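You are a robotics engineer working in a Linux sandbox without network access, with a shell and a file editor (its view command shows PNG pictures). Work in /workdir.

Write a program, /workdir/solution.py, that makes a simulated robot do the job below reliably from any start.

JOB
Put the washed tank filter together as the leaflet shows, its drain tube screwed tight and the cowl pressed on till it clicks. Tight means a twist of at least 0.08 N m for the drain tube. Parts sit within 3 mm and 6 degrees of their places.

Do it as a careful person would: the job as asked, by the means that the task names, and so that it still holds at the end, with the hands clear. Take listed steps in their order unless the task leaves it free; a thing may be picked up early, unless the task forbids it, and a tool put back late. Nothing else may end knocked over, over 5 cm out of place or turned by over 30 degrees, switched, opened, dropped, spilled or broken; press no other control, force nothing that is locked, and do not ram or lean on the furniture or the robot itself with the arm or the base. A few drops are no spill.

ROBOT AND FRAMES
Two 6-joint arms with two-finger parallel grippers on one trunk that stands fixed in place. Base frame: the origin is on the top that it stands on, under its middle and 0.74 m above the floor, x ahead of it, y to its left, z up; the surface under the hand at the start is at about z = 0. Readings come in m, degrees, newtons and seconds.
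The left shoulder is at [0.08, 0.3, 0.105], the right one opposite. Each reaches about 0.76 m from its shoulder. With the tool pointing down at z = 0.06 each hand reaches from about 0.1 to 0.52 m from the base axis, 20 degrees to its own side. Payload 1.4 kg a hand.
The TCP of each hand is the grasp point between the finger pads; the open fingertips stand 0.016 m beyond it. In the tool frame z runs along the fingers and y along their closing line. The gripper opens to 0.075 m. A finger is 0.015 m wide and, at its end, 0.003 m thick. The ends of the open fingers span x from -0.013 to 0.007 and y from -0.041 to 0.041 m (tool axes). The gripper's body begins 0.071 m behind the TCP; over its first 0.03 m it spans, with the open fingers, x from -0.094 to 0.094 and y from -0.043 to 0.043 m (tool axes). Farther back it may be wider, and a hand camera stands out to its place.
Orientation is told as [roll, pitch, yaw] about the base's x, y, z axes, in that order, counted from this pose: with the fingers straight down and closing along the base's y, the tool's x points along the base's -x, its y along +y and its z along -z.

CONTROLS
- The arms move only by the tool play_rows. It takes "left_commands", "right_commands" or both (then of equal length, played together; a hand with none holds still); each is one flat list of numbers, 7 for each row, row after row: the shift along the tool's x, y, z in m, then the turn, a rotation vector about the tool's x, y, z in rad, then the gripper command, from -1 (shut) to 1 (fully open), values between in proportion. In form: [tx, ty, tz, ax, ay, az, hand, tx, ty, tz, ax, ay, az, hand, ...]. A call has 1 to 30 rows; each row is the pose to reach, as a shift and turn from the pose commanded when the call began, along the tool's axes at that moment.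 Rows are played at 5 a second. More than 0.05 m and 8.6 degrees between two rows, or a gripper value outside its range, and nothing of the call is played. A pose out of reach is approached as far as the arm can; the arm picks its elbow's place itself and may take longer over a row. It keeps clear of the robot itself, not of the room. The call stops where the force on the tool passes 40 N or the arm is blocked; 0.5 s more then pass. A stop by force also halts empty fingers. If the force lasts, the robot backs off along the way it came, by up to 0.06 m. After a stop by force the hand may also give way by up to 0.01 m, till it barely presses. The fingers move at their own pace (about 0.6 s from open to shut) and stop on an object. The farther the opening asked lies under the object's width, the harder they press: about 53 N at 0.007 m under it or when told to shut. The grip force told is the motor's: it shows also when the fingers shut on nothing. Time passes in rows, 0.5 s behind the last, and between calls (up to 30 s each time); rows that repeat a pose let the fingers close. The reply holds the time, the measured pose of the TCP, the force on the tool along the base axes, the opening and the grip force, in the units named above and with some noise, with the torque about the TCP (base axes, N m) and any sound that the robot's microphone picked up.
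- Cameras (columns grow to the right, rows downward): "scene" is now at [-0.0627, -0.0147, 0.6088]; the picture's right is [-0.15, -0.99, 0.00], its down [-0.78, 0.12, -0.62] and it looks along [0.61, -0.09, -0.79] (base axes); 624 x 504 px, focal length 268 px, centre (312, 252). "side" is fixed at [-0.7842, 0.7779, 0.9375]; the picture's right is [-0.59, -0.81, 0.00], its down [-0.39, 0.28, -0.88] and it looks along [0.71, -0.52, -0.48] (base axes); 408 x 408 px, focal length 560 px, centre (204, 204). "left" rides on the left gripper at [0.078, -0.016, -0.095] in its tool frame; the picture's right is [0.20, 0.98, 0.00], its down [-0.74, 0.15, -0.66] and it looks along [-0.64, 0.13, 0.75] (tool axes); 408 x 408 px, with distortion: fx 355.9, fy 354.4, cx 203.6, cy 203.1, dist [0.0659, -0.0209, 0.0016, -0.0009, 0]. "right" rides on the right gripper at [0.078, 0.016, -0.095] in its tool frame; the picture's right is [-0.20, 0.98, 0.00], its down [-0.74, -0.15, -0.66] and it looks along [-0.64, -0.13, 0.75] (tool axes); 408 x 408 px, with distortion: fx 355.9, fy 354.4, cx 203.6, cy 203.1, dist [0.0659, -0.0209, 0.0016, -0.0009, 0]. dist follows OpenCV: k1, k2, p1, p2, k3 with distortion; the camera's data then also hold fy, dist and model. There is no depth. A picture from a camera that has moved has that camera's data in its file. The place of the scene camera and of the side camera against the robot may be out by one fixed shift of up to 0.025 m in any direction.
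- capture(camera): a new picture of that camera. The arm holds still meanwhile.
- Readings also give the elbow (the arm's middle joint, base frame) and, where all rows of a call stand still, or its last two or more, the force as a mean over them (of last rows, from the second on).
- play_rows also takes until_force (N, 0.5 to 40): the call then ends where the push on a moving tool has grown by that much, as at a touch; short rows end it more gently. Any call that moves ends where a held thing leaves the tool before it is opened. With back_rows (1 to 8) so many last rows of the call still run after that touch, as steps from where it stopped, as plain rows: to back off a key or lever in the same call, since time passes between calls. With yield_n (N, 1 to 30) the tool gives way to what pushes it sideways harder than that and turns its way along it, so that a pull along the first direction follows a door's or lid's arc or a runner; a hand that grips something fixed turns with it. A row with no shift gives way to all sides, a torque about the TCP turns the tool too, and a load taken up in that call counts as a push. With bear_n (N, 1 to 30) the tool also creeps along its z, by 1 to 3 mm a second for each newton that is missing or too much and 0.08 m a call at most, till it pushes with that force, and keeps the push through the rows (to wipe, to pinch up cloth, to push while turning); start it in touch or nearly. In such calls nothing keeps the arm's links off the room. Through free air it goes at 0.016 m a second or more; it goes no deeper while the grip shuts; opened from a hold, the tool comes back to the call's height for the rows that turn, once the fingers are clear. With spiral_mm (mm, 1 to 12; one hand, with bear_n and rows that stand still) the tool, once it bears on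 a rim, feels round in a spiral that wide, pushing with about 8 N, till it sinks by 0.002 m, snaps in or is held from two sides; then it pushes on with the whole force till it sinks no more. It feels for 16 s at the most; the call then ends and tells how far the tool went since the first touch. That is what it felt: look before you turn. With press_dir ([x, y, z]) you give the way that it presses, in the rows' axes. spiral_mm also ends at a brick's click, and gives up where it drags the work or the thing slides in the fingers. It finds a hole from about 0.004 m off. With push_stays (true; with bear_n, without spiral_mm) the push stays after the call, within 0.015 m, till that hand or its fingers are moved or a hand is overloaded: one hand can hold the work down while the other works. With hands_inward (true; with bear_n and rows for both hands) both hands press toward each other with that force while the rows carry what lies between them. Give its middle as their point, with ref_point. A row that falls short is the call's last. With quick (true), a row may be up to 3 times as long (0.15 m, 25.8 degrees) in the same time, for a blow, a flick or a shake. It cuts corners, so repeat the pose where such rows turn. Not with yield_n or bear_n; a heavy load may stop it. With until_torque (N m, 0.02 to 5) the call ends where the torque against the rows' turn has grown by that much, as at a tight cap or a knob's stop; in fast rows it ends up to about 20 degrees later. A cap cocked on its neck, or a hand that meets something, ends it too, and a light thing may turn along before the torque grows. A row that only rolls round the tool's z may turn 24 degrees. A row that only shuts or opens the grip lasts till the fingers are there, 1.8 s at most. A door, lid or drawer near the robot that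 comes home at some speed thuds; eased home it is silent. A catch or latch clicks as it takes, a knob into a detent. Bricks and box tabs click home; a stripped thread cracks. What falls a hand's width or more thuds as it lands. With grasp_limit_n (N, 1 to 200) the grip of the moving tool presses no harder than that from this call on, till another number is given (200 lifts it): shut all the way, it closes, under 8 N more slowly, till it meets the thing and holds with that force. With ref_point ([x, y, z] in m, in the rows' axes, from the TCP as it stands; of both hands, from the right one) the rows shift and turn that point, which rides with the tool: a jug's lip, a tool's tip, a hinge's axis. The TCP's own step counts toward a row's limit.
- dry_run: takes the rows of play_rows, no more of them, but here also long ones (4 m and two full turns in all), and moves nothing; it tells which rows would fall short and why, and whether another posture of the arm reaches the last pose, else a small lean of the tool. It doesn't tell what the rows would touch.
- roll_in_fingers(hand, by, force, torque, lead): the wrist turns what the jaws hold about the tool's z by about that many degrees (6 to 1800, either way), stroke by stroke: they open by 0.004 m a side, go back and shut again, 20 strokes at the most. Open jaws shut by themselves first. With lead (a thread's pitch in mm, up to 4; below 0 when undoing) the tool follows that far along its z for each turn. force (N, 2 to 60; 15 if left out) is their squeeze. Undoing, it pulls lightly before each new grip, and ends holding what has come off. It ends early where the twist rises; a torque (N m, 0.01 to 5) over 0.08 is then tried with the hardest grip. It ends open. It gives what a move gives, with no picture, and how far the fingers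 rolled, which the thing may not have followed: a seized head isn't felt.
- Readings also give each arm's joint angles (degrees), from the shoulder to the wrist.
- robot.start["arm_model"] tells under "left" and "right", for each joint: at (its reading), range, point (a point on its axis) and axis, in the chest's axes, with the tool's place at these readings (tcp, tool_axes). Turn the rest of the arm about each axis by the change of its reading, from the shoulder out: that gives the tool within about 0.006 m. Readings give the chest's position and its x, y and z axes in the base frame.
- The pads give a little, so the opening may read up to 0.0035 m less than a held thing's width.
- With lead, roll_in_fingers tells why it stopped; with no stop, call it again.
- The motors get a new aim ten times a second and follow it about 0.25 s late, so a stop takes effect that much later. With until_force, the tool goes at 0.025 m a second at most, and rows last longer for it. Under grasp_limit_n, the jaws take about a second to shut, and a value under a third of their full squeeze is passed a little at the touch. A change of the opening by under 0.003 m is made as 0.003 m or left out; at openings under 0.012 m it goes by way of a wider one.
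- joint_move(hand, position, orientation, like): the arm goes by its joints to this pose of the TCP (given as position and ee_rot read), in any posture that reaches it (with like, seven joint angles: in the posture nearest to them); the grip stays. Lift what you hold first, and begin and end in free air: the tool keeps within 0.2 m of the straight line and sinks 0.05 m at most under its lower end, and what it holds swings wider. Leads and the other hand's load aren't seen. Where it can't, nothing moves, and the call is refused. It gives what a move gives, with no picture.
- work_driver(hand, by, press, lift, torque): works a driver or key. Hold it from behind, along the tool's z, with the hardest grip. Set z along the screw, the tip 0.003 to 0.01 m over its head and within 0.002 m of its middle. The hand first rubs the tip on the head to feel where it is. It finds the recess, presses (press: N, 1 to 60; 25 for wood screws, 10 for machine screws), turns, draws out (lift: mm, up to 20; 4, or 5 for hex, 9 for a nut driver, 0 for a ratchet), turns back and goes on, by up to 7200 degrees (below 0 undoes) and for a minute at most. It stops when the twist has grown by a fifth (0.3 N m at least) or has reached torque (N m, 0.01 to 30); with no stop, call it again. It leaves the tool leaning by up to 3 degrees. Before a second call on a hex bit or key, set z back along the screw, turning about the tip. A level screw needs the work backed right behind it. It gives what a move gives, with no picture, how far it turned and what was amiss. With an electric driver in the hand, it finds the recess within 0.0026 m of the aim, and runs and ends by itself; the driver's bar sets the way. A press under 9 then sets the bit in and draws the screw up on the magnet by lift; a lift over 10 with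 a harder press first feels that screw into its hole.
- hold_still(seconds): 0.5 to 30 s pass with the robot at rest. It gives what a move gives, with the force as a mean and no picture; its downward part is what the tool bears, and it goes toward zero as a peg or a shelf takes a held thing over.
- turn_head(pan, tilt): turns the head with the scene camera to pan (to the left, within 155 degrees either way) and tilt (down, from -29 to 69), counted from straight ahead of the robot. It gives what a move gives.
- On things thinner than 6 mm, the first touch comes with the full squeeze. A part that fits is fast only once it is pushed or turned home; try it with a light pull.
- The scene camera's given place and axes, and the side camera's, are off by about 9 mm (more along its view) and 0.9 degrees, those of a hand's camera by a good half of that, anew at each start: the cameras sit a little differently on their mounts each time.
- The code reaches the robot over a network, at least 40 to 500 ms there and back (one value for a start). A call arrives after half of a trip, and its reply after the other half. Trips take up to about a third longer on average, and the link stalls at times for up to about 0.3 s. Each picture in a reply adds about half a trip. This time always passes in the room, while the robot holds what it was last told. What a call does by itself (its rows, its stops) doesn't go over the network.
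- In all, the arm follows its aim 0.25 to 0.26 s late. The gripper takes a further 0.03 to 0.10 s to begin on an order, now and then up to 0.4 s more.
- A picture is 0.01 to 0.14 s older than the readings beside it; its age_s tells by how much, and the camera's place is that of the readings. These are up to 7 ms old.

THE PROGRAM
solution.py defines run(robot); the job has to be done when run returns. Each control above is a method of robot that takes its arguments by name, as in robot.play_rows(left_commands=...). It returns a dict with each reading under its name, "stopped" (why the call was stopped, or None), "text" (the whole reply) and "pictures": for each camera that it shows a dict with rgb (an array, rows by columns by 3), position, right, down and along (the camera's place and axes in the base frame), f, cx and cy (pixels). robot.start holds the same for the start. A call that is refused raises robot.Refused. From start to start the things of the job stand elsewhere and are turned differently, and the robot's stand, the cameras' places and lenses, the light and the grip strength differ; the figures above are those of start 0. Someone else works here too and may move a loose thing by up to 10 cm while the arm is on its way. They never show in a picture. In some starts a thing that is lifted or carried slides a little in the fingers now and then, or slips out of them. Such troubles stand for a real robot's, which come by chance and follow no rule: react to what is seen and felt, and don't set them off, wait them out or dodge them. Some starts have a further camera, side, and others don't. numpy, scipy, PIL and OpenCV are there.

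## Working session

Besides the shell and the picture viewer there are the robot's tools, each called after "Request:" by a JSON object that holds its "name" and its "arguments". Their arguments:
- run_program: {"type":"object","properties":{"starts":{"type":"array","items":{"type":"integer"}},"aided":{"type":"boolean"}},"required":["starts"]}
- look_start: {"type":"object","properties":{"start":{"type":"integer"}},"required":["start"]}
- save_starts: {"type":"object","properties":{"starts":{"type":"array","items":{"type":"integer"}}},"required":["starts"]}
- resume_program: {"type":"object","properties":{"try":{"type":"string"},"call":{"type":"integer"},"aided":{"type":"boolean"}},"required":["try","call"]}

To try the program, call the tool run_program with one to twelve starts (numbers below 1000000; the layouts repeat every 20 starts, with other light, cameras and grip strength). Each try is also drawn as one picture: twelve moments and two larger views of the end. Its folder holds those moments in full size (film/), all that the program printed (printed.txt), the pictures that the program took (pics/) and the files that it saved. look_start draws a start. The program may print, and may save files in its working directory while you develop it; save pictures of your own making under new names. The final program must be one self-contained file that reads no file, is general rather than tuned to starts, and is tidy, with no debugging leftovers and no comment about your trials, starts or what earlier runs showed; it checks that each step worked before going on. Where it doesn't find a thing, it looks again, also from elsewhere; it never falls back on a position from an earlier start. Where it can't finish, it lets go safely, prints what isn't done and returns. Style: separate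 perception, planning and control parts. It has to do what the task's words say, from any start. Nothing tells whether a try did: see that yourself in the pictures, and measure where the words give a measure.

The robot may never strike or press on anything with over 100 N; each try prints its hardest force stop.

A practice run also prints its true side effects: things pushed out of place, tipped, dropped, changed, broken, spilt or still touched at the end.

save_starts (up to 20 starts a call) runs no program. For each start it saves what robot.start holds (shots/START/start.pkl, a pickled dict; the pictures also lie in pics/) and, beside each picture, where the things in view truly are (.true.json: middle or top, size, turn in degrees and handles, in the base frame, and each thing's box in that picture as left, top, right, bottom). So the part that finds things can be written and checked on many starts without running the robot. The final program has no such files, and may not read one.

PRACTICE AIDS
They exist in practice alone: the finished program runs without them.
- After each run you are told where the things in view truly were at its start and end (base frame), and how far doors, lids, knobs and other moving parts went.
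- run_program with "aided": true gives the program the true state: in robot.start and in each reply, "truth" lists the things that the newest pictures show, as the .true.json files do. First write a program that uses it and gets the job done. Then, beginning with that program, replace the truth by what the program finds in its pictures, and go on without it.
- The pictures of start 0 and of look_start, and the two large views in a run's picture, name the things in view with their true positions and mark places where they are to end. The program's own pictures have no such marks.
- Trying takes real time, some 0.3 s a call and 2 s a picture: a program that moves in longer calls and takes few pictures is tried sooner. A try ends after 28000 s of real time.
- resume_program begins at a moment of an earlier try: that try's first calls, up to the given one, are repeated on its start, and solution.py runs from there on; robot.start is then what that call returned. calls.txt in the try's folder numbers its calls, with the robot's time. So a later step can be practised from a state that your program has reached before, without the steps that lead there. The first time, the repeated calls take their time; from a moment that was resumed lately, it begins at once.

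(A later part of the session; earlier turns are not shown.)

```bash
cd /workdir && sed -n 330,660p src/3_perception.py; cat dev/hooks.py dev/drop.py
```

```text
class World:
    """Where the hands, the cameras and the things truly are, as far as readings and pictures tell.

    Each known thing has a carrier that it moves with: a hand, the sump, or None for the table.
    """

    PLAY = np.array([0.12, 0.1, 0.12, 0.15, 0.15, 0.15]) * DEG
    BACKLASH = 0.2 * DEG

    def __init__(self, start):
        self.filter = Filter()
        self.arms = {hand: Kinematics(start, hand) for hand in HANDS}
        self.joints = {hand: self.arms[hand].solve(read_pose(start, hand))[0] for hand in HANDS}
        self.slack = dict.fromkeys(HANDS, 0.0)
        self.gaps, self.carriers, self.anchors, self.last_seen = {}, {}, {}, {}
        self.filter.put("scene", np.zeros(6), spread(18, 1.0))
        for hand in HANDS:
            self.filter.put((hand, "offset"), np.zeros(6), np.eye(6) * (2.2 * DEG) ** 2)
            self.filter.put((hand, "sag"), np.zeros(3), np.eye(3) * (3 * DEG) ** 2)
            self.filter.put((hand, "backlash"), [self.BACKLASH], [[(0.1 * DEG) ** 2]])
            self.filter.put((hand, "play"), np.zeros(6), np.diag(self.PLAY ** 2))
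            self.filter.put((hand, "mount"), np.zeros(6), spread([3, 3, 7], 0.4, CAMERA_MOUNTS[hand][:3, :3]))
        self.read(start)

    def read(self, reply):
        """Takes in the readings; what was known of a joint's play fades as it moves."""
        for hand in HANDS:
            joints = self.arms[hand].solve(read_pose(reply, hand))[0]
            moved = joints - self.joints[hand]
            self.slack[hand] = np.clip(self.slack[hand] + moved[0] / self.BACKLASH, -1, 1)
            self.filter.fade((hand, "play"), np.exp(-np.abs(moved) / (4 * DEG)), self.PLAY)
            self.filter.loosen((hand, "offset"), np.eye(6) * np.linalg.norm(moved) * (0.1 * DEG) ** 2)
            self.joints[hand], self.gaps[hand] = joints, reply[hand + "_finger_gap"]

    def joint_error(self, hand, joints, slack, states=None):
        """True minus read joint angles: fixed offsets, sag under the arm's weight, backlash and play."""
        bones = self.arms[hand].skeleton(joints)
        levers = (bones[3, :2] - bones[:3, :2]) @ [np.cos(joints[0]), np.sin(joints[0])] - [0.25, 0.2, 0.02]
        error = self.filter.get((hand, "offset"), states) + self.filter.get((hand, "play"), states)
        error[..., 1:4] += self.filter.get((hand, "sag"), states) * levers
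        error[..., :1] -= self.filter.get((hand, "backlash"), states) * slack
        return error

    def true_joints(self, hand, states=None):
        return self.joints[hand] + self.joint_error(hand, self.joints[hand], self.slack[hand], states)

    def solve(self, hand, frames):
        """True joint angles for tool poses, and how far (rad) their readings stay from the arm's limits."""
        joints, margin = self.arms[hand].solve(frames)
        readings = joints - self.filter.get((hand, "offset"))
        return joints, np.where(margin > -1, self.arms[hand].margin(readings), -1.0)

    def tool(self, hand, states=None):
        return self.arms[hand].forward(self.true_joints(hand, states))

    def camera(self, picture, states=None):
        if picture.camera not in HANDS:
            return nudged(picture.told, self.filter.get("scene", states))
        mount = nudged(CAMERA_MOUNTS[picture.camera], self.filter.get((picture.camera, "mount"), states))
        return self.tool(picture.camera, states) @ mount

    def local(self, name, states=None):
        """A thing's frame in that of its carrier."""
        return nudged(self.anchors[name], self.filter.get(name, states))

    def _carrier_frame(self, carrier, states):
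        if carrier is None:
            return np.eye(4)
        return self.tool(carrier, states) if carrier in HANDS else self.frame(carrier, states)

    def frame(self, name, states=None):
        return self._carrier_frame(self.carriers[name], states) @ self.local(name, states)

    def middle(self, name):
        return apply(self.frame(name), UP * (PARTS[name].height / 2 if name in PARTS else 20 * MM))

    def knows(self, name):
        return name in self.carriers

    def holder(self, name):
        return self.carriers[name] if self.carriers.get(name) in HANDS else None

    def carried(self, carrier):
        return [name for name in self.carriers if self.carriers[name] == carrier]

    def stack(self):
        return ["sump", *self.carried("sump")]

    def place(self, name, frame, cov, carrier=None):
        self.anchors[name], self.carriers[name] = inverse(self._carrier_frame(carrier, None)) @ frame, carrier
        self.filter.put(name, np.zeros(6), cov)

    def forget(self, name):
        if self.knows(name):
            self.last_seen[name] = self.middle(name)
            del self.carriers[name]

    def hand_over(self, name, carrier):
        def frame_of(states):
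            return inverse(self._carrier_frame(carrier, states)) @ self.frame(name, states)

        self.anchors[name], slope = self.filter.linearise(frame_of)
        self.filter.rewrite(name, np.zeros(6), slope)
        self.carriers[name] = carrier

    def displace(self, name, shift):
        """Takes a thing to have slid on its carrier by a shift along the base's axes."""
        self.anchors[name] = shifted(self.anchors[name], shift @ self._carrier_frame(self.carriers[name], None)[:3, :3])

    def loosen(self, name, shift, swing):
        """Allows for a thing having moved by some mm and degrees along its carrier's axes, a held one about the pads."""
        lever = np.eye(6)
        if self.holder(name):
            lever[:3, 3:] = np.cross(np.eye(3), self.local(name)[:3, 3] - [0, 0, 10 * MM]).T
        self.filter.loosen(name, lever @ spread(shift, swing) @ lever.T)

    def jolt(self, name, slide, tip=0):
        """Allows for a thing having slid by some mm where it is; in the fingers it may also have tipped by some degrees."""
        if self.holder(name):
            self.loosen(name, [slide, 0.2 + slide / 8, slide], [0.4 + tip / 6, tip, 0.4 + tip / 6])
        else:
            self.filter.loosen(name, resting_doubt(name, self.frame(name), slide, self.carriers[name] and "stacked"))

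    def jolt_under_stack(self):
        """Allows for the sump lying a little beside the parts that are stacked on it."""
        riders = self.carried("sump")
        for rider in riders:
            self.hand_over(rider, None)
        self.loosen("sump", [2, 2, 0], [0, 0, 2])
        for rider in riders:
            self.hand_over(rider, "sump")

    def shake(self, hand, times=1):
        """Allows for the play in an arm's joints having been taken up by a contact."""
        self.filter.loosen((hand, "play"), np.diag((times * self.PLAY) ** 2))

    def support(self, points):
        """The height of the table, the board or the sump's plate under points."""
        heights = np.zeros(points.shape[:-1])
        for name, slab, top in (("board", BOARD, 8 * MM), ("sump", PLATE, PLATE.top)):
            if self.knows(name):
                heights[np.abs(apply(inverse(self.frame(name)), points)[..., :2]).max(-1) < slab.half] = top
        return heights


def stance_of(frame):
    return "upright" if frame[2, 2] > 0.7 else "inverted" if frame[2, 2] < -0.7 else "lying"


def resting_body(name, stance):
    """A part's frame when it rests with its middle over the origin."""
    part = PARTS[name]
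    tipped = about(1, {"upright": 0, "inverted": np.pi, "lying": np.pi / 2 - part.lying_slope}[stance])
    return pose([-tipped[0, 2] * part.height / 2, 0, -(part.skin @ tipped[2]).min()], tipped)


def table_grid(world, middle, span, spacing):
    """Spots in a square of the table, as far as it is near the robot and not taken up by its feet."""
    axes = [np.arange(at - span, at + span, spacing) for at in middle[:2]]
    spots = np.stack(np.meshgrid(*axes, [0.0]), -1).reshape(-1, 3)
    feet = [np.hypot(*(spots - foot)[:, :2].T) for foot in (HEAD_POST[0], *(arm.base for arm in world.arms.values()))]
    return spots[(np.abs(spots - TABLE_MIDDLE) <= TABLE_SPAN).all(1) & (np.min(feet, 0) > 0.09)]


def resting_poses(world, name, stance, spots, spacing):
    """The poses in which a thing may rest on some spots.

    It is 'upright', 'lying' or 'inverted' on the table, 'stacked' on the sump's axis or 'perched' on the stack's rim.
    """
    if name not in PARTS:
        return pose(spots[:, None], about(2, np.arange(-45, 45, 5) * DEG)).reshape(-1, 4, 4)
    if stance in ("stacked", "perched"):
        (low, high), axis = STACK_HEIGHTS[name], world.frame("sump")[:3, 3]
        spots = spots[np.linalg.norm(spots - axis, axis=1) < 25 * MM]
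        if stance == "perched" or not len(spots):
            return pose(spots + high * MM * UP)
        return pose(axis + np.outer(np.arange(low, high, 2) * MM, UP))
    headings = np.arange(0, 2 * np.pi, 2.5 * spacing / PARTS[name].height) if stance == "lying" else [0.0]
    spots = spots + np.outer(world.support(spots), UP)
    return (pose(spots[:, None], about(2, headings)) @ resting_body(name, stance)).reshape(-1, 4, 4)


def resting_doubt(name, frame, sideways, stance=None):
    """How well a resting thing's pose is known when its place is known to some mm. A perched one may lean any way."""
    if name not in PARTS:
        return spread([sideways, sideways, 0.2], [0.1, 0.1, 4])
    if stance == "stacked":
        return spread([1.5, 1.5, 3], 1.5)
    if stance == "perched":
        return spread([sideways, sideways, 5], 8)
    if stance_of(frame) == "lying":
        return spread([sideways, sideways, 3], [2.5, 2.5, 6])
    lean = 1.5 if name == "tube" and frame[2, 3] > 12 * MM else 0.4
    return spread([sideways, sideways, 0.3], [lean, lean, 0.1])


class Eyes:
    """Reads pictures into the world's estimate. A fit's quality tells whether a thing is there."""

    GONE, GOOD, FAIR, SURE = 0.25, 0.4, 0.5, 0.8

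    def __init__(self, world):
        self.world = world

    def open(self, camera, data):
        """A picture in which what the robot itself covers is marked."""
        picture, world = Picture(camera, data), self.world
        to_camera = inverse(world.camera(picture))
        for hand in HANDS:
            fingers, body = gripper_blocks(hand, world.gaps[hand])
            for block in (*fingers, *body[:1 if hand == camera else None]):
                picture.cover(picture.free, apply(to_camera @ world.tool(hand), block), 3)
            middles, radii = arm_balls(world.arms[hand], world.true_joints(hand))
            ring = about(2, np.arange(8) * 45 * DEG)[:, :, 0]
            balls = apply(to_camera, middles)[:, None] + 0.8 * radii[:, None, None] * ring
            for pair in zip(balls, balls[1:]) if hand != camera else ():
                picture.cover(picture.free, np.concatenate(pair), 1)
        return picture

    def calibrate(self, hand, data):
        """Learns from the open fingers' silhouette where the camera sits on its hand."""
        picture, world = Picture(hand, data), self.world
        picture.free[int(0.85 * picture.size[1]):] = 0

        def frame_of(states):
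            return inverse(world.camera(picture, states)) @ world.tool(hand, states)

        matcher = Matcher(picture, Thing(Fingers(world.gaps[hand])), [], picture.free)
        self._accept(frame_of, matcher.track(*world.filter.predict(frame_of)))

    def _accept(self, frame_of, sighting):
        good = sighting is not None and sighting.quality > self.GOOD and sighting.surprise < 60
        if good:
            self.world.filter.absorb(frame_of, sighting)
        return good

    def _matcher(self, picture, name, free, riders=()):
        """A matcher for a thing, taken as one with the parts named as its riders."""
        world, to_camera = self.world, inverse(self.world.camera(picture))
        others = [(THINGS[other], to_camera @ world.frame(other)) for other in world.carriers.keys() - {name, *riders}]
        shapes = [PARTS[rider].shapes[0].moved_to(world.local(rider)[:3, 3]) for rider in riders]
        return Matcher(picture, Thing(*THINGS[name].shapes, *shapes) if riders else THINGS[name], others, free)

    def _frame_of(self, picture, name):
        return lambda states: inverse(self.world.camera(picture, states)) @ self.world.frame(name, states)

    def follow(self, picture):
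        """Tracks all things and gives their qualities; those that the picture can't judge are left out."""
        def plainness(name):
            matcher, frame = self._matcher(picture, name, picture.free), self._frame_of(picture, name)(None)
            shown = matcher.in_view(matcher.outline(frame, matcher.others), frame)
            return len(shown.points) + 3 * np.isin(shown.tint, (RED, YELLOW, BLUE)).sum()

        names = [name for name in self.world.carriers if picture.camera in HANDS or not self.world.holder(name)]
        qualities = {}
        for name in sorted(names, key=plainness, reverse=True):
            seen = {other for other, quality in qualities.items() if quality > self.GOOD and not self.world.holder(other)}
            quality = self._track(picture, name, seen)
            if quality is not None:
                qualities[name] = quality
        return qualities

    def _track(self, picture, name, seen):
        """Fits the thing where expected, and also as if it or the arm had been jolted, given what is seen already."""
        world, frame_of = self.world, self._frame_of(picture, name)
        matcher = self._matcher(picture, name, picture.free)
        sighting = matcher.track(*world.filter.predict(frame_of))
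        quality, calm = sighting.quality if sighting else 0, world.filter.cov.copy()
        base = "sump" if name in world.stack() else name
        pinned = base == "sump" and seen.intersection(world.stack())
        for slide, tip, enough in ((5, 8, self.SURE), (12, 1, self.FAIR if world.holder(name) else 0)):
            if quality >= enough:
                break
            kept, world.filter.cov = world.filter.cov, calm.copy()
            if name != "sump":
                world.jolt(name, slide, tip)
            if base == "sump" and quality < self.GOOD and not pinned:
                world.jolt("sump", slide)
            elif name == "sump" and quality < self.GOOD:
                world.jolt_under_stack()
            if picture.camera in HANDS and not seen and not world.holder(name):
                world.shake(picture.camera, 4)
            wider = matcher.track(*world.filter.predict(frame_of))
            if wider and wider.count > 40 and wider.quality > max(self.GOOD, quality + (0.2 if name == "sump" else 0.1)):
                sighting, quality = wider, wider.quality
                if wider.surprise > 12 and not (pinned or world.holder(name)):
                    world.jolt(base, 50)
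            else:
                world.filter.cov = kept
        if self._accept(frame_of, sighting):
            return sighting.quality
        return min(quality, self.GOOD) if sighting and sighting.count > 50 else None

    def find(self, picture, name, stances, middle, span, least=GOOD, ruled_out=()):
        """Searches a square of the table for a thing, whatever was believed of it before. Gives the quality, or 0."""
        world = self.world
        camera, doubt = world.filter.predict(lambda states: world.camera(picture, states))
        to_camera, free = inverse(camera), picture.free.copy()
        spacing = 4 * MM if name in PARTS else 6 * MM
        spots = table_grid(world, middle, span, spacing)
        for spot in ruled_out:
            spots = spots[np.hypot(*(spots - spot)[:, :2].T) > 50 * MM]
        pixels = picture.project(apply(to_camera, spots))
        spots = spots[((pixels > -picture.size / 4) & (pixels < 1.25 * picture.size)).all(1)]
        neighbours = {other: world.frame(other) for other in world.carried(None) if other in PARTS and other != name}
        for other, frame in neighbours.items():
            picture.cover(free, apply(to_camera @ frame, PARTS[other].skin), 1)
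        matcher, swing = self._matcher(picture, name, free, world.carried(name)), np.kron(np.eye(2), to_camera[:3, :3])
        vague = spread(1, 0.3) if world.knows("board") else doubt
        fits = []
        for stance, patch in itertools.product(stances, np.array_split(spots, len(spots) // 5000 + 1)):
            frames = resting_poses(world, name, stance, patch, spacing)
            for other, frame in neighbours.items() if name in PARTS and stance == "upright" else ():
                frames = frames[PARTS[other].distance(apply(inverse(frame), frames[:, :3, 3])) > PARTS[name].radius - 6 * MM]
            for start in matcher.search(to_camera @ frames, spacing):
                rest = camera @ start
                for manner in {stance, "perched"} & {*stances}:
                    cov = resting_doubt(name, rest, 6, manner) + vague
                    sighting = matcher.refine(start, start, swing @ cov @ swing.T, matcher.reach(start, spacing))
                    if sighting and sighting.quality > least:
                        fits.append((Matcher.merit(sighting) * (0.85 if manner == "perched" else 1), sighting, rest, manner))
        if not fits:
            return 0
        _, sighting, rest, manner = max(fits, key=lambda fit: fit[0])
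        world.place(name, rest, resting_doubt(name, rest, 40, manner), "sump" if manner == "stacked" else None)
        world.filter.absorb(self._frame_of(picture, name), sighting)
        return sighting.quality


# ---------------- development hooks (not part of the final program) ----------------
import pickle, time, re
np.set_printoptions(precision=2, suppress=True, linewidth=200)
DBG = dict(draw=[], quiet=False)


def _wrap(cls, name):
    def deco(f):
        orig = getattr(cls, name)
        setattr(cls, name, lambda self, *a, **k: f(orig, self, *a, **k))
    return deco


def thing_name(thing):
    return next((n for n, t in THINGS.items() if t is thing), 'fingers' if len(thing.shapes) == 1 else 'stack')


def _note(self, s, kind):
    if s is not None:
        o = self.in_view(self.outline(s.frame, self.others), s.frame)
        if len(o.points):
            px, nm = self.picture.draw(o, s.frame)
            DBG['draw'].append((thing_name(self.thing), kind, s, px, self.picture.agreement(px[None], nm[None])[0]))
    return s


@_wrap(Matcher, 'track')
def _(orig, self, *a, **k): return _note(self, orig(self, *a, **k), 't')


@_wrap(Eyes, '_track')
def _(orig, self, picture, name, placed):  
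    n = len(DBG['draw']); DBG['last'] = None
    out = orig(self, picture, name, placed)
    new = DBG['draw'][n:]
    keep = [d for d in new if d[2] is DBG['last']]
    if keep and keep[0] is not new[0]: keep = [(keep[0][0] + '!(%.2f)' % new[0][2].quality,) + keep[0][1:]]
    DBG['draw'][n:] = keep
    return out


@_wrap(Eyes, '_accept')
def _(orig, self, f, s):
    DBG['last'] = s
    return orig(self, f, s)


@_wrap(Eyes, 'find')
def _(orig, self, picture, name, stances, middle, span, *a, **k):
    t = time.process_time(); q = orig(self, picture, name, stances, middle, span, *a, **k); w = self.world
    if q:
        m = self._matcher(picture, name, picture.free); f = self._frame_of(picture, name)(None)
        _note(m, Sighting(f, 0, 0, q, 0, 0), 'S')
    if not DBG['quiet']:
        print('   #%d find %s %s in %s span %.2f -> q%.2f %s (%.1fs)' % (LOG['n'], name, ','.join(s[:2] for s in stances), picture.camera, span, q, fmt(w.frame(name)) if q else '', time.process_time() - t))
    if 'job' in LOG and not LOG.get('looking'):
        keep = list(DBG['draw']); cv2.imwrite('v%03d_%s_f.jpg' % (LOG['n'], picture.camera), overlay(picture, 1.5 if picture.camera in HANDS else 1.2)[0], [1, 92]); DBG['draw'] = keep
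    return q


def overlay(picture, k=1.5, crop=None):
    im = (np.clip(picture.rgb[:, :, ::-1] * 200, 0, 255) * (0.6 + 0.4 * picture.free[..., None])).astype(np.uint8)
    im = cv2.resize(im, None, fx=k, fy=k, interpolation=cv2.INTER_CUBIC)
    text = []
    for name, kind, s, px, ag in DBG['draw']:
        ok = s.quality > Eyes.GOOD and s.surprise < 60
        for (u, v), a in zip(px, ag):
            cv2.circle(im, (int(((u + .5) * k - .5) * 16), int(((v + .5) * k - .5) * 16)), 13, (0, 0, 255) if not ok else (0, 255, 0) if a > .4 else (255, 0, 255), -1, cv2.LINE_AA, 4)
        text.append('%s%s q%.2f n%d s%.0f' % (name, '*' if kind == 'S' else '', s.quality, len(px), s.surprise))
    if crop is not None: im = im[int(crop[1] * k):int(crop[3] * k), int(crop[0] * k):int(crop[2] * k)].copy()
    for i, t in enumerate(text): cv2.putText(im, t, (4, im.shape[0] - 6 - 14 * i), 0, .45, (0, 255, 255), 1, cv2.LINE_AA)
    DBG['draw'] = []
    return im, ' | '.join(text)


def fmt(frame, ref=None):
    f = frame if ref is None else inverse(ref) @ frame
    return '%s axis %s' % (f[:3, 3] * 1e3, f[:2, 2] / DEG if f[2, 2] > .7 else f[:3, 2])


def freeze(w):
    d = copy.deepcopy(vars(w)); d['filter'] = vars(d['filter']); d['arms'] = {h: vars(a) for h, a in d['arms'].items()}
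    return d


def thaw(d):
    def make(cls, v): o = cls.__new__(cls); o.__dict__.update(v); return o
    d = copy.deepcopy(d); d['filter'] = make(Filter, d['filter']); d['arms'] = {h: make(Kinematics, a) for h, a in d['arms'].items()}
    if 'holders' in d: d['carriers'] = d.pop('holders'); d['last_seen'] = {}
    return make(World, d)


LOG = dict(calls=[], looks=0, n=0, t0=time.time())


class Spy:
    def __init__(s, robot): s._r = robot; s.start = robot.start; s.Refused = robot.Refused
    def __getattr__(s, name):
        def call(**k):
            try: r = getattr(s._r, name)(**k)
            finally: LOG['n'] += 1
            LOG['calls'].append((name, k, {a: b for a, b in r.items() if a != 'pictures'}))
            if name == 'capture': LOG['pic'] = r['pictures'][k['camera']]
            elif r.get('stopped') or r.get('heard'):
                print('   #%d %s %s -> STOP %s | HEARD %s' % (LOG['n'], name, {a: b for a, b in k.items() if 'commands' not in a}, r.get('stopped'), r.get('heard')))
            return r
        return call


@_wrap(Job, '__init__')
def _(orig, self, robot):
    LOG['job'] = self; orig(self, Spy(robot))


@_wrap(Scout, 'look')
def _(orig, self, camera):
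    w = self.world; a = w.tool(camera) if camera in HANDS else None; DBG['draw'] = []; before = freeze(w)
    LOG['looking'] = True; out = orig(self, camera); LOG['looks'] += 1; LOG['looking'] = False
    im, tx = overlay(self.picture, 1.5 if camera in HANDS else 1.2); cv2.imwrite('v%03d_%s.jpg' % (LOG['n'], camera), im, [1, 88])
    pickle.dump((before, camera, LOG['pic']), open('w%03d.pkl' % LOG['n'], 'wb'))
    print('  #%d look %s corr %s: %s' % (LOG['n'], camera, None if a is None else difference(w.tool(camera), a)[:3] * 1e3, tx))
    for n in PARTS:
        if w.knows(n) and w.knows('sump') and w.carriers[n] and (n in out or w.holder(n)) and camera in HANDS:
            print('       %s on sump %s' % (n, fmt(w.frame(n), level(w, 'sump', 0))), ('in hand ' + fmt(w.local(n))) if w.holder(n) else '')
    return out


@_wrap(Arm, '_play')
def _(orig, self, aims, grips=None, **k):
    q0, a0 = self.world.joints[self.hand].copy(), self.aim.copy()
    out = orig(self, aims, grips, **k)
    LOG.setdefault('plays', []).append(dict(hand=self.hand, q0=q0, a0=a0, aims=np.array(aims), q1=self.world.joints[self.hand].copy(), ok=out, k=k, held=self.world.carried(self.hand), n=LOG['n']))
    if LOG.get('pressing'):
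        r = self.reply; print('     pressed: tip', (self.fingertips - self.world.frame('sump')[:3, 3]) * 1e3, 'F', r.get(self.hand + '_mean force'), r[self.hand + '_ft_force'], 'T', r[self.hand + '_wrist_torque'], 'lag', (self.aim - self.world.joints[self.hand]) / DEG)
    return out


def _trace(name):
    @_wrap(Arm, name)
    def _(orig, self, *a, **k):
        LOG['depth'] = LOG.get('depth', 0) + 1; n0 = LOG['n']; LOG['pressing'] = name == 'press'
        try: out = orig(self, *a, **k)
        finally: LOG['depth'] -= 1
        if not LOG['depth']:
            r, h = self.reply, self.hand; g = a[0] if a and np.shape(a[0]) == (4, 4) and name != 'swing' else None
            print('  #%d %s %s(%d)%s' % (LOG['n'], h, name, LOG['n'] - n0, '' if out is None else ' -> %s' % out), 'at', self.tool[:3, 3] * 1e3, '' if g is None else 'miss %s' % (difference(self.tool, g) * np.r_[[1e3] * 3, [1 / DEG] * 3]),
                  'F', r[h + '_ft_force'], 'Tz', r[h + '_wrist_torque'][2], 'gap %.1f' % (self.gap * 1e3), r[h + '_grip_force'])
        return out


for _n in ('travel', 'move', 'settle', 'open', 'grasp', 'press', 'swing'): _trace(_n)
_plan_next_move, _plan_strokes, _plan_tamping = plan_next_move, plan_strokes, plan_tamping


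def plan_next_move(world, name, *a, **k):
    t = time.process_time(); g, seat = _plan_next_move(world, name, *a, **k); T = world.frame(name) @ g.tool
    print('GRASP', name, stance_of(world.frame(name)), g.hand, 'cost %.1f' % g.cost, 'tilt %.0f' % (np.arccos(-g.tool[2, 2]) / DEG), 'h %.0f' % (apply(g.tool, [0, 0, FINGERTIP])[2] * 1e3), 'q', (world.arms[g.hand].solve(T)[0] / DEG).round(),
          'home' if seat.mouths else 'REST ' + fmt(seat.frame), '%.1fs' % (time.process_time() - t))
    return g, seat


def plan_strokes(world):
    h, tool, angle = _plan_strokes(world)
    print('STROKES', h, 'tilt %.0f' % (np.arccos(-tool[2, 2]) / DEG), 'angle %.0f' % (angle / DEG), 'q', (world.arms[h].solve(level(world, 'sump', 0) @ tool)[0] / DEG).round())
    return h, tool, angle


def plan_tamping(world, across):
    h, tool = _plan_tamping(world, across)
    print('TAMP', h, 'tilt %.0f' % (np.arccos(-tool[2, 2]) / DEG), 'q', (world.arms[h].solve(level(world, 'sump', 0) @ tool)[0] / DEG).round())
    return h, tool


def _announce(cls, name, save=False):
    @_wrap(cls, name)
    def _(orig, self, *a, **k):
        print('== #%d %s %s  (%.0fs)' % (LOG['n'], name, a[0] if a and isinstance(a[0], str) else '', time.time() - LOG['t0']))
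        if save: checkpoint(LOG['job'], name)
        out = orig(self, *a, **k)
        if out is not None: print('== #%d %s -> %s' % (LOG['n'], name, out))
        return out


for _n in ('fit', 'recover', 'tamp_seal', 'screw_tube', 'put'): _announce(Job, _n, True)
for _n in ('nip', 'leave', 'enter'): _announce(Job, _n)
_announce(Scout, 'locate')


def checkpoint(job, tag=''):
    arms = {h: {k: v for k, v in vars(a).items() if k not in ('robot', 'world', 'kinematics', 'reply')} for h, a in job.arms.items()}
    rest = {k: v for k, v in vars(job).items() if isinstance(v, (set, list, int, float, str, bool, np.bool_))}
    pickle.dump((freeze(job.world), arms, rest, job.scout.oriented), open('ck%03d.pkl' % LOG['n'], 'wb'))


def resume(robot, run, n):
    import glob
    w, arms, rest, oriented = pickle.load(open(glob.glob('/workdir/runs/%s*/ck%03d.pkl' % (run, n))[0], 'rb'))
    job = Job.__new__(Job); spy = Spy(robot); job.world = thaw(w); vars(job).update(rest); LOG['n'] = n; LOG['job'] = job
    job.troubles = (StepFailed, robot.Refused); LOG['calls'] = [None] * n
    if 'left_position' in robot.start: job.world.read(robot.start)
    job.arms = {h: Arm(spy, job.world, h) for h in HANDS}
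    for h in HANDS: vars(job.arms[h]).update(arms[h])
    job.scout = Scout(spy, job.world, job.arms); job.scout.oriented = oriented; job.scout.take_stock = lambda: None
    return job


_run = run


def run(robot):
    import contextlib
    try:
        with open('trace.txt', 'w', buffering=1) as f, contextlib.redirect_stdout(f):
            try: _run(robot)
            finally: print('== end #%d looks %d  %.0fs' % (LOG['n'], LOG['looks'], time.time() - LOG['t0']))
    finally:
        n = 0
        for line in open('trace.txt'):
            m = re.search(r'#(\d+)', line); n = m[1] if m else n
            if re.match(r'Setback|Giving|Not done|The tank|== end|.*nip ->', line): print('#%s' % n, line.strip())
        w = LOG['job'].world
        print(' '.join('%s %s' % (k, np.round(w.local(k)[:3, 3] * 1e3, 1).tolist()) for k in w.carried('sump')))
        pickle.dump({k: v for k, v in LOG.items() if k in ('calls', 'plays')}, open('log.pkl', 'wb'))
# dev only: lets parts fall in mid-carry, to practise the recovery
DROP = dict(rng=None, seen=set(), left=None)


@_wrap(Job, 'pick')
def _(orig, self, name, grasp):
    if DROP['rng'] is None: DROP['rng'] = np.random.default_rng(int(abs(self.world.joints['left'].sum() + self.world.frame('sump')[0, 3]) * 1e7) % 100000)
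    DROP['left'] = int(DROP['rng'].integers(3, 22)) if name not in DROP['seen'] and DROP['rng'].random() < 0.5 else None
    DROP['seen'].add(name)
    return orig(self, name, grasp)


@_wrap(Arm, '_play')
def _(orig, self, aims, grips=None, **k):
    if DROP['left'] is not None and grips is None and self.pinch is not None and self.world.carried(self.hand):
        if max(DROP["left"], 0) < len(aims) - 1:
            n, DROP["left"] = max(DROP["left"], 0), None
            name = self.world.carried(self.hand)[0]
            orig(self, aims[:n + 2], [-1.0] * n + [min(1, 2 * (self.gap + .012) / FULL_GAP - 1)] * 2)
            print('Setback: (injected drop of the %s from %s)' % (name, fmt(self.world.frame(name))))
            return orig(self, [self.aim] * 6, [-1.0] * 6)
        DROP['left'] -= len(aims)
    return orig(self, aims, grips, **k)
```

```bash
cd /workdir && ls runs | tail -15 && cat tools/notes.py tools/p.sh tools/call.py tools/vs.py && python3 tools/notes.py 028_start68 | cut -c1-220 | head -60
```

```text
026_start59
026_start61
027_start61
028_start60
028_start62
028_start63
028_start64
028_start65
028_start66
028_start67
028_start68
028_start69
028_start73
028_start74
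028_start81
# unusual lines in the replies of runs
import pickle,re,collections,sys,glob
for a in sys.argv[1:]:
  for run in sorted(glob.glob(f'/workdir/runs/{a}*')):
    try: L=pickle.load(open(run+'/log.pkl','rb'))['calls']
    except Exception as e: print(run,e); continue
    c=collections.defaultdict(list)
    for i,x in enumerate(L):
        if not x: continue
        name,k,r=x
        for t in r.get('text','').split('\n'):
            if not re.match(r'(clock|left_|right_|chest|head pan|\w+ joints allow|$)',t) and name!='capture': c[re.sub(r'[-\d.]*\d','#',t)[:230]].append(i+1)
    print(run); [print('  ',len(v),k,v[:12]) for k,v in c.items()]
#!/bin/bash
# p.sh RUN from to [nolook]
d=$(ls -d /workdir/runs/$1* | head -1); f=$(ls $d/trace.txt $d/printed.txt 2>/dev/null | tail -1)
awk -v a=$2 -v b=$3 '{ if (match($0,/#[0-9]+/)) n=substr($0,RSTART+1,RLENGTH-1)+0; if (n>=a && n<=b) print }' $f | { if [ -n "$4" ]; then grep -v ' look '; else cat; fi; } | sed 's/ \/ right_mean.*//; s/  */ /g; s/\[ /[/g; s/ \]/]/g' | cut -c1-${W:-200}
import pickle,sys,glob,numpy as np
np.set_printoptions(precision=4,suppress=True,linewidth=200)
run=sorted(glob.glob(f'/workdir/runs/{sys.argv[1]}*'))[0]
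L=pickle.load(open(run+'/log.pkl','rb'))['calls']
for n in map(int,sys.argv[2:]):
    name,k,r=L[n-1]; print('#',n,name,{a:(len(b)//7 if 'commands' in a else b) for a,b in k.items()}); print(r.get('text','')[:1500]); print([x for x in r if not x.startswith(('left','right'))])
import cv2,numpy as np,sys,glob
# vs.py rundir from to cols width
run=sorted(glob.glob(f"/workdir/runs/{sys.argv[1]}*"))[0]; a,b=int(sys.argv[2]),int(sys.argv[3]); cols=int(sys.argv[4]) if len(sys.argv)>4 else 5; W=int(sys.argv[5]) if len(sys.argv)>5 else 380
ims=[]
for f in sorted(glob.glob(run+'/v*.jpg')):
    n=int(f.split('/')[-1][1:4])
    if a<=n<=b:
        im=cv2.resize(cv2.imread(f),(W,W),interpolation=cv2.INTER_AREA); cv2.putText(im,f.split('/')[-1][1:-4],(4,16),0,.55,(0,0,255),2); ims.append(im)
while len(ims)%cols: ims.append(ims[0]*0)
cv2.imwrite('/tmp/s.png',np.vstack([np.hstack(ims[i:i+cols]) for i in range(0,len(ims),cols)])); print(len(ims))
/workdir/runs/028_start68
   294 stops so far: #, the hardest at # N [69, 70, 71, 72, 73, 75, 77, 78, 79, 80, 81, 83]
   1 stopped in row # (left hand): the force on the tool passed its limit at # N (the readings are from after the stop); the commanded pose is now the measured one [69]
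   1 stopped in row # (left hand): the torque grew by the amount asked; the commanded pose is now the measured one [407]
   1 heard: thud [434]
   1 heard: snap [477]
```

```bash
cd /workdir && cat runs/028_start68/printed.txt | cut -c1-250 | tail -40; grep -n -i "force\|stop" runs/028_start68/calls.txt | grep -v "until_torque" | head -20 | cut -c1-250
```

```text
#12 Setback: the seal is not where it was
#129 Setback: (injected drop of the basket from [ 279.58 -102.77   61.7 ] axis [-1.09 -0.22])
#129 Setback: the part slipped out of the fingers
#298 Setback: the tube doesn't go into its opening
#416 == #416 nip -> 0.31
#434 Setback: (injected drop of the cowl from [321.26 129.57 173.73] axis [-0.29  0.08])
#434 Setback: the part slipped out of the fingers
#477 Setback: row 1 steps farther than a row can; nothing moved
#478 Setback: row 1 steps farther than a row can; nothing moved
#479 Setback: row 1 steps farther than a row can; nothing moved
#480 Setback: row 1 steps farther than a row can; nothing moved
#481 Setback: row 1 steps farther than a row can; nothing moved
#482 Setback: row 1 steps farther than a row can; nothing moved
#483 Setback: row 1 steps farther than a row can; nothing moved
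#484 Setback: row 1 steps farther than a row can; nothing moved
#485 Setback: row 1 steps farther than a row can; nothing moved
#486 Setback: row 1 steps farther than a row can; nothing moved
#487 Setback: row 1 steps farther than a row can; nothing moved
#487 Setback: row 1 steps farther than a row can; nothing moved
#487 Setback: row 1 steps farther than a row can; nothing moved
#487 Not done: the cowl.
#490 == end #490 looks 140  1213s
mesh [-2.0, -0.7, 22.9] tube [-1.5, 0.3, 14.6] basket [-0.3, 1.2, 52.4]
```

```bash
cd /workdir && W=230 tools/p.sh 028_start68 50 80; python3 tools/call.py 028_start68 68 69 70 | cut -c1-300
```

```text
 #50 right settle(3) at [294.99 130.48 51.62] miss [-0.23 -0.42 -0.1 0.01 -0.06 0.01] F [-5.4, -8.6, -3.4] Tz 0.03 gap 12.3 13.0
 #51 right move(1) at [295.43 130.67 47.03] miss [0.21 -0.23 -0.7 -0.17 0.08 -0.05] F [2.1, 2.8, -0.2] Tz -0.01 gap 12.3 13.6
 #52 look right corr [-1.04 0.73 -0.34]: seal q0.64 n157 s2 | sump q0.51 n333 s5
 seal on sump [-1.11 0.23 25.45] axis [-0.49 0.11] in hand [0.78 -22.85 22.] axis [-0.25 -0. -0.97]
 #53 right move(1) at [295.09 130.89 46.7] miss [-0.6 -0.25 -1.24 -0.31 0.08 0.33] F [-2.0, -3.3, -2.1] Tz 0.01 gap 12.3 13.0
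 pressed: tip [-23.48 3.1 30.06] F [-2.44, -2.51, 1.61] [-3.5, -4.9, 1.1] T [0.06, -0.12, 0.07] lag [-0.07 0.79 0.74 0.07 0.12 0.17]
 pressed: tip [-23.85 3.57 30.45] F None [-1.7, -0.9, -0.6] T [-0.01, -0.02, -0.03] lag [-0.07 -0.1 0.27 -0.16 -0.02 -0.07]
 #55 right press(2) at [294.5 131.35 46.59] miss [-1.19 0.21 -1.35 -0.3 0.17 0.25] F [-1.7, -0.9, -0.6] Tz -0.03 gap 12.3 12.8
 #56 look right corr [0.13 0.13 0.22]: seal q0.62 n140 s1 | sump q0.49 n336 s0
 seal on sump [-1.31 0.1 25.62] axis [-0.13 0.45] in hand [1.02 -22.64 21.63] axis [-0.25 0. -0.97]
 #57 right open(1) at [294.54 131.58 46.9] F [1.6, 0.7, 0.5] Tz 0.01 gap 29.3 0.1
 #58 right move(1) at [292.58 119.02 102.51] miss [0.53 0.59 2.26 0.01 -0.06 -0.12] F [4.3, 6.8, 2.4] Tz 0.08 gap 29.3 0.2
 #59 look right corr [0.4 -0.43 -0.49]: seal q0.69 n181 s1 | sump q0.51 n361 s1
 seal on sump [-1.59 0.05 25.48] axis [-0.25 0.8] 
== #59 tamp_seal (113s)
TAMP left tilt 0 q [-33. 20. 101. 59. -0. -1.]
 #61 right travel(2) at [256.76 -342.49 191.86] miss [0.83 -0.9 1.86 0.07 -0.19 -0.08] F [1.8, -0.1, 1.0] Tz 0.02 gap 29.3 0.1
 #62 left open(1) at [260.98 342.23 190.21] F [0.1, 0.4, 0.1] Tz -0.02 gap 39.5 0.1
 #63 left travel(1) at [320.51 130.92 79.67] miss [1.4 -0.78 3.05 -0.28 -0.29 0.6] F [-1.6, 1.0, -0.1] Tz -0.03 gap 39.5 0.1
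 #64 look left corr [0.39 -0.29 0.51]: seal q0.72 n190 s0 | sump q0.48 n440 s2
 seal on sump [-1.83 -0.41 25.85] axis [-0.05 0.79] 
 #65 left move(1) at [317.71 132.7 54.49] miss [-1.59 0.98 -2.13 0.31 0.38 -0.35] F [-1.6, 0.7, -0.5] Tz -0.09 gap 39.5 0.0
 #66 look left corr [0.14 -0.11 -0.19]: seal q0.56 n223 s0 | sump q0.41 n445 s0
 seal on sump [-1.84 -0.41 25.82] axis [-0.02 0.66] 
 #67 left settle(1) at [319.25 131.52 55.51] miss [-0.28 -0.17 -0.11 0.01 0.05 0.07] F [-0.3, 0.3, 0.3] Tz -0.01 gap 39.5 0.2
 #68 left move(1) at [319.29 131.75 52.87] miss [-0.23 0.04 12.24 -0.28 -0.24 0.06] F [3.7, -4.3, 9.2] Tz 0.03 gap 39.5 0.7
 #69 play_rows {} -> STOP stopped in row 12 (left hand): the force on the tool passed its limit at 90 N (the readings are from after the stop); the commanded pose is now the measured one | HEARD None
 pressed: tip [-0.11 1.18 22.52] F None [3.4, -1.6, 3.1] T [0.0, 0.04, -0.04] lag [0. 0. 0. 0. 0. 0.]
 pressed: tip [0.08 1.08 22.52] F [2.31, -1.64, 3.9] [3.3, -1.5, 4.6] T [0.06, 0.06, 0.04] lag [-0. -0.05 0.06 -0.02 -0. -0.]
 #70 left press(2) at [319.6 132.63 39.14] miss [0.08 0.92 2.52 0.53 -0. -0.02] F [3.3, -1.5, 4.6] Tz 0.04 gap 39.5 0.1
 #71 left move(1) at [317.98 133.49 71.55] miss [-1.56 1.82 -5.08 0.1 0.49 0.03] F [-2.3, 0.7, -0.2] Tz -0.03 gap 39.5 0.0
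TAMP left tilt 0 q [-41. 14. 110. 57. -0. 71.]
 #72 left open(1) at [317.98 133.49 71.65] F [-2.2, 0.6, -1.3] Tz -0.01 gap 39.5 0.0
 #73 left travel(1) at [319.92 132.16 76.15] miss [0.38 0.49 -0.47 0.26 -0.04 0.26] F [3.3, -1.7, 0.9] Tz 0.03 gap 39.5 0.0
 #74 look left corr [-0.25 0.86 -1.16]: sump q0.51 n563 s2 | board q0.92 n57 s3 | basket q0.88 n20 s1
 #75 left move(1) at [317.88 132.32 57.89] miss [-0.85 0.43 1.21 0.06 0.13 0.08] F [-0.2, 1.7, 0.3] Tz 0.02 gap 39.5 0.0
 #76 look left corr [-0.1 0.51 -0.09]: sump q0.44 n593 s1 | board q0.90 n49 s1 | basket q0.82 n15 s1
 #77 left settle(1) at [318.58 131.51 55.08] miss [0.13 -0.5 -0.61 0.04 0.04 -0.33] F [1.0, 0.6, -0.7] Tz 0.0 gap 39.5 0.1
 #78 left move(1) at [317.19 132.12 40.55] miss [-1.25 0.1 -0.13 0.15 0.3 0.17] F [-0.7, 0.6, -3.7] Tz -0.03 gap 39.5 0.1
 pressed: tip [-5.09 2. 14.62] F [1.6, -4.0, 32.11] [1.3, -3.2, 32.0] T [0.11, 0.37, 0.12] lag [0.26 6.67 5.63 -0.97 3.54 0.27]
 pressed: tip [-1.08 0.75 22.03] F None [3.5, -5.1, 6.1] T [0.14, 0.15, 0.03] lag [-0.04 0.86 0.71 -0.36 0.49 0.08]
 #80 left press(2) at [317.38 132.65 38.71] miss [-1.05 0.63 2.03 0.4 0.1 0.35] F [3.5, -5.1, 6.1] Tz 0.03 gap 39.5 0.1
# 68 play_rows {'left_commands': 5}
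clock: 119.5
left_position: [0.3225, 0.1244, 0.0515]
left_ee_rot: [-1.6, -2.6, -29.1]
left_ft_force: [3.7, -4.3, 9.2]
left_wrist_torque: [0.19, 0.05, 0.03]
left_finger_gap: 0.0395
left_grip_force: 0.7
left_joint angles: [32.6, 18.5, 0.0, 99.4, 59.4, 88.6, 3.4]
left_elbow: [0.1478, 0.2439, 0.3549]
right_position: [0.265, -0.3393, 0.1937]
right_ee_rot: [3.0, -26.9, -15.1]
right_ft_force: [0.4, -0.4, 0.4]
right_wrist_torque: [-0.05, 0.02, -0.01]
right_finger_gap: 0.0293
right_grip_force: 0.1
right_joint angles: [-12.8, -26.6, 0.0, 110.3, 69.3, 88.1, 2.1]
right_elbow: [-0.0359, -0.2781, 0.341]
left joints allow a turn about the tool's z of: [120.0, -120.0]
chest position: [0.0003, 0.0, 0.105]
chest axes: [[1.0, 0.0, 0.0001], [0.0, 1.0, 0.0], [-0.0001, 0.0, 1.0]]
head pan, tilt: [3.1, 56.1]
['stopped', 'text', 'clock', 'chest position', 'chest axes', 'head pan, tilt']
# 69 play_rows {'left_commands': 17}
clock: 122.7
left_position: [0.3225, 0.1253, 0.0377]
left_ee_rot: [-1.0, -2.0, -29.2]
left_ft_force: [3.4, -1.6, 3.1]
left_wrist_torque: [0.0, 0.04, -0.04]
left_finger_gap: 0.0395
left_grip_force: 0.1
left_joint angles: [32.7, 19.8, 0.0, 101.0, 57.2, 89.1, 3.5]
left_elbow: [0.1519, 0.2411, 0.3531]
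right_position: [0.265, -0.3392, 0.1936]
right_ee_rot: [3.0, -26.9, -15.1]
right_ft_force: [0.1, 0.7, -0.9]
right_wrist_torque: [-0.01, -0.01, 0.0]
right_finger_gap: 0.0293
right_grip_force: 0.0
right_joint angles: [-12.8, -26.6, 0.0, 110.3, 69.3, 88.1, 2.1]
right_elbow: [-0.0359, -0.2781, 0.341]
left joints allow a turn about the tool's z of: [120.0, -120.0]
chest position: [0.0003, 0.0, 0.105]
chest axes: [[1.0, 0.0, 0.0], [0.0, 1.0, 0.0], [0.0, 0.0, 1.0]]
head pan, tilt: [3.1, 56.1]
stops so far: 1, the hardest at 90 N
stopped in row 12 (left hand): the force on the tool passed its limit at 90 N (the readings are from after the stop); the commanded pose is now the measured one
['stopped', 'text', 'clock', 'chest position', 'chest axes', 'head pan, tilt', 'stops so far', 'stopped in row 12 (left hand)']
# 70 play_rows {'left_commands': 3}
clock: 124.1
left_position: [0.3227, 0.1252, 0.0377]
left_ee_rot: [-1.0, -2.0, -29.2]
left_ft_force: [3.3, -1.5, 4.6]
left_mean force: [2.31, -1.64, 3.9]
left_wrist_torque: [0.06, 0.06, 0.04]
left_finger_gap: 0.0395
left_grip_force: 0.1
left_joint angles: [32.7, 19.8, 0.0, 101.1, 57.1, 89.1, 3.5]
left_elbow: [0.1519, 0.2411, 0.3531]
right_position: [0.265, -0.3392, 0.1936]
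right_ee_rot: [3.0, -26.9, -15.1]
right_ft_force: [-0.1, 0.9, 0.7]
right_mean force: [0.13, 0.57, -0.31]
right_wrist_torque: [0.01, 0.01, 0.01]
right_finger_gap: 0.0293
right_grip_force: 0.2
right_joint angles: [-12.8, -26.6, 0.0, 110.3, 69.3, 88.1, 2.1]
right_elbow: [-0.0359, -0.2781, 0.341]
left joints allow a turn about the tool's z of: [120.0, -120.0]
chest position: [0.0003, 0.0, 0.105]
chest axes: [[1.0, 0.0, 0.0], [0.0, 1.0, 0.0], [0.0, 0.0, 1.0]]
head pan, tilt: [3.1, 56.1]
stops so far: 1, the hardest at 90 N
['stopped', 'text', 'clock', 'chest position', 'chest axes', 'head pan, tilt', 'stops so far']
```

```bash
cd /workdir && grep -H "passed its limit" runs/*/trace.txt runs/*/printed.txt 2>/dev/null | sed 's/(the readings.*//' | cut -c1-200; echo; for r in runs/02[4568]_*; do echo -n "$r: "; awk '/tamp_seal/{t=1} /== #[0-9]+ fit mesh/{t=0} t&&/pressed: tip/{gsub(/\[ +/,"["); n++; if(n%2==1) printf "%s | ", $0}' $r/trace.txt | sed 's/pressed: tip//g; s/  */ /g; s/ T \[[^|]*|/ |/g' | cut -c1-220; echo; done | grep -v '^$'
```

```text
runs/026_start42/trace.txt:   #51 play_rows {} -> STOP stopped in row 16 (left hand): the force on the tool passed its limit at 40 N 
runs/028_start68/trace.txt:   #69 play_rows {} -> STOP stopped in row 12 (left hand): the force on the tool passed its limit at 90 N 

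runs/024_start12: 
runs/024_start14: 
runs/024_start19: 
runs/024_start7: 
runs/025_start41:  [-0.35 -0.94 21.3 ] F None [1.5, -0.8, 23.8] | [-2.02 2.52 19.31] F [2.83, -0.76, 31.96] [3.1, -0.6, 31.9] | 
runs/025_start45:  [-3.91 1.65 14.39] F [1.33, -1.46, 30.31] [1.4, -0.9, 31.1] | [-5.33 0.3 14.9 ] F [0.72, -2.88, 32.74] [-0.1, -2.8, 32.2] | 
runs/025_start48:  [-3.15 0.41 14.96] F [2.13, -1.32, 30.49] [2.4, -1.1, 31.0] | [-4.6 1.46 14.71] F [2.78, -4.33, 32.96] [2.7, -4.0, 33.3] | 
runs/025_start49:  [-3.66 1.13 14.81] F [1.29, -0.49, 30.04] [1.5, -0.5, 30.1] | [-4.94 1.95 14.98] F [0.92, -3.42, 31.58] [0.4, -3.6, 30.6] | 
runs/025_start50:  [-2.29 1.65 18.29] F [2.05, -1.19, 30.73] [2.6, -1.6, 30.0] | [-2.37 2.29 18.17] F [2.48, -3.72, 33.57] [2.6, -3.6, 33.5] | 
runs/025_start53:  [-5.6 2.16 12.49] F [2.91, -3.58, 31.33] [3.1, -2.8, 30.1] | [-7.6 1.89 12.27] F [0.99, -4.84, 31.98] [0.6, -4.9, 32.0] | 
runs/025_start56:  [-3.15 0.76 14.78] F [3.7, -2.72, 32.04] [3.0, -1.9, 31.9] | [-5.36 0.45 14.8 ] F [0.75, -2.83, 33.26] [0.8, -2.8, 32.5] | 
runs/025_start58:  [-0.91 1.38 15.08] F [2.41, -1.06, 30.49] [1.2, 0.2, 30.6] | [-4.46 1.74 15.63] F [0.53, -3.91, 32.8] [0.2, -4.3, 32.1] | 
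runs/026_start40:  [-1.98 -0.29 16.22] F [3.13, -2.16, 31.67] [2.6, -1.0, 30.7] | [-4.14 2.54 16.19] F [1.82, -2.0, 32.35] [0.4, -1.1, 33.0] | 
runs/026_start42:  [-5.44 2.76 30.93] F [2.7, -4.53, 39.45] [-0.9, -0.6, 0.7] | [-7.58 -0.11 15.22] F [-0.72, -5.54, 32.74] [-1.2, -5.2, 32.3] | [-4.88 0.05 15.39] F [1.13, -2.24, 29.7] [1.2, -2.5, 29.5] | 
runs/026_start43:  [-2.69 1.36 16.46] F [2.59, -1.64, 31.68] [1.9, -1.3, 30.5] | [-3.81 2.57 16.25] F [-1.26, -1.32, 31.36] [-1.5, -0.5, 31.3] | 
runs/026_start44:  [-3.63 0.89 16.43] F [1.41, -0.74, 31.15] [0.4, -0.9, 30.9] | [-3.57 2.71 17.04] F [5.02, -1.66, 33.1] [5.2, -0.7, 32.1] | 
runs/026_start46:  [-2.72 1.68 16.07] F [1.69, -1.12, 30.84] [1.6, -0.9, 30.7] | [-2.47 2.82 15.78] F [4.07, -1.42, 31.77] [3.7, -1.0, 30.6] | 
runs/026_start47:  [-1.88 0.66 16.86] F [2.35, -0.47, 30.65] [2.9, -0.9, 31.1] | [-3.38 2.3 16.94] F [2.57, 0.23, 33.13] [2.7, 0.4, 32.6] | 
runs/026_start51:  [-0.52 1.01 16.36] F [3.27, -2.43, 30.16] [3.1, -1.8, 29.9] | [-3.47 1.8 16.72] F [3.67, -0.38, 32.66] [2.4, -1.4, 32.1] | 
runs/026_start52:  [-3.24 1.84 15.68] F [2.67, -1.77, 30.88] [2.4, -0.8, 30.9] | [-4.13 1.96 15.52] F [2.63, -4.6, 32.73] [2.7, -3.3, 32.0] | 
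runs/026_start55:  [-3.36 0.46 15.64] F [2.69, -1.68, 31.08] [2.1, -1.9, 30.4] | [-4.33 1.65 15.87] F [0.85, -4.45, 32.75] [1.5, -3.2, 32.6] | 
runs/026_start57:  [-3.65 2.09 16.02] F [3.02, -0.63, 30.78] [2.6, -1.4, 30.7] | [-3.71 3.33 15.81] F [0.86, -2.13, 31.8] [0.8, -3.1, 31.9] | 
runs/026_start59:  [-2.51 0.77 17.78] F [1.96, -1.95, 31.23] [1.9, -1.8, 31.4] | [-2.54 2.56 17.72] F [3.05, 1.38, 33.17] [2.0, 1.2, 32.8] | 
runs/026_start61:  [-1.8 1.31 19.14] F [2.59, -3.06, 30.34] [3.2, -2.7, 29.7] | [-2.71 2.27 19.3 ] F [0.82, -3.18, 30.71] [0.1, -2.3, 30.3] | 
runs/028_start60:  [-3.62 1.68 16.72] F [2.47, -2.17, 32.17] [2.6, -1.1, 31.7] | [-4.58 1.61 16.13] F [0.42, -1.8, 32.27] [0.1, -1.1, 33.1] | 
runs/028_start62:  [-5.16 1.22 15.27] F [1.65, -2.76, 30.71] [1.0, -2.9, 30.0] | [-8.6 1.55 14.71] F [-1.1, -3.68, 32.74] [-0.5, -3.7, 32.9] | 
runs/028_start63:  [-4.53 1.46 16.1 ] F [3.93, -2.84, 31.3] [3.4, -2.5, 31.3] | [-5.49 2.76 16.12] F [0.17, -2.1, 32.98] [-0.7, -2.5, 32.3] | 
runs/028_start64:  [-3.44 1.79 16.1 ] F [2.92, -2.26, 30.86] [2.9, -2.1, 30.7] | [-4.47 2.06 16.14] F [2.84, 2.76, 31.76] [2.2, 2.7, 32.0] | 
runs/028_start65:  [-5.17 2.66 13.63] F [1.93, -1.92, 30.17] [1.5, -1.4, 30.6] | [-5.5 0.53 14. ] F [-0.09, -2.65, 31.48] [1.3, -3.5, 31.3] | 
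runs/028_start66:  [-3.07 1.77 15.85] F [2.83, -2.09, 31.32] [1.8, -2.0, 31.7] | [-3.56 1.39 16.25] F [2.96, -3.34, 31.97] [2.6, -2.9, 32.0] | 
runs/028_start67:  [-2.57 1.26 16.49] F [1.3, -0.08, 31.64] [2.2, -0.5, 30.0] | [-2.82 1.58 17.39] F [3.6, 0.94, 33.49] [2.8, 0.6, 33.7] | 
runs/028_start68:  [-0.11 1.18 22.52] F None [3.4, -1.6, 3.1] | [-5.09 2. 14.62] F [1.6, -4.0, 32.11] [1.3, -3.2, 32.0] | 
runs/028_start69:  [-2.93 1.05 15.23] F [3.65, -2.04, 30.72] [2.8, -2.3, 29.6] | [-3.87 1.14 15.64] F [0.3, -3.5, 31.96] [0.6, -4.0, 32.0] | 
runs/028_start73:  [-4.23 0.99 12.64] F [3.73, -3.14, 30.81] [2.9, -3.2, 30.0] | [-7.35 2.25 12.84] F [-2.95, -3.42, 32.09] [-2.8, -3.1, 31.5] | 
runs/028_start74:  [-1.31 -0.87 18.37] F [3.45, -2.45, 30.73] [4.0, -3.0, 29.7] | [-3.73 0.59 18.09] F [3.48, -2.6, 32.44] [2.2, -3.0, 31.7] | 
runs/028_start81:  [-0.77 1.03 18.9 ] F [2.68, -2.42, 30.49] [2.2, -2.5, 29.8] | [-3.7 3.54 19.28] F [-0.66, -3.1, 29.71] [-0.2, -3.3, 29.7] | awk: fatal: cannot open file `runs/024_start12/trace.txt' for reading: No such file or directory
awk: fatal: cannot open file `runs/024_start14/trace.txt' for reading: No such file or directory
awk: fatal: cannot open file `runs/024_start19/trace.txt' for reading: No such file or directory
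awk: fatal: cannot open file `runs/024_start7/trace.txt' for reading: No such file or directory
```

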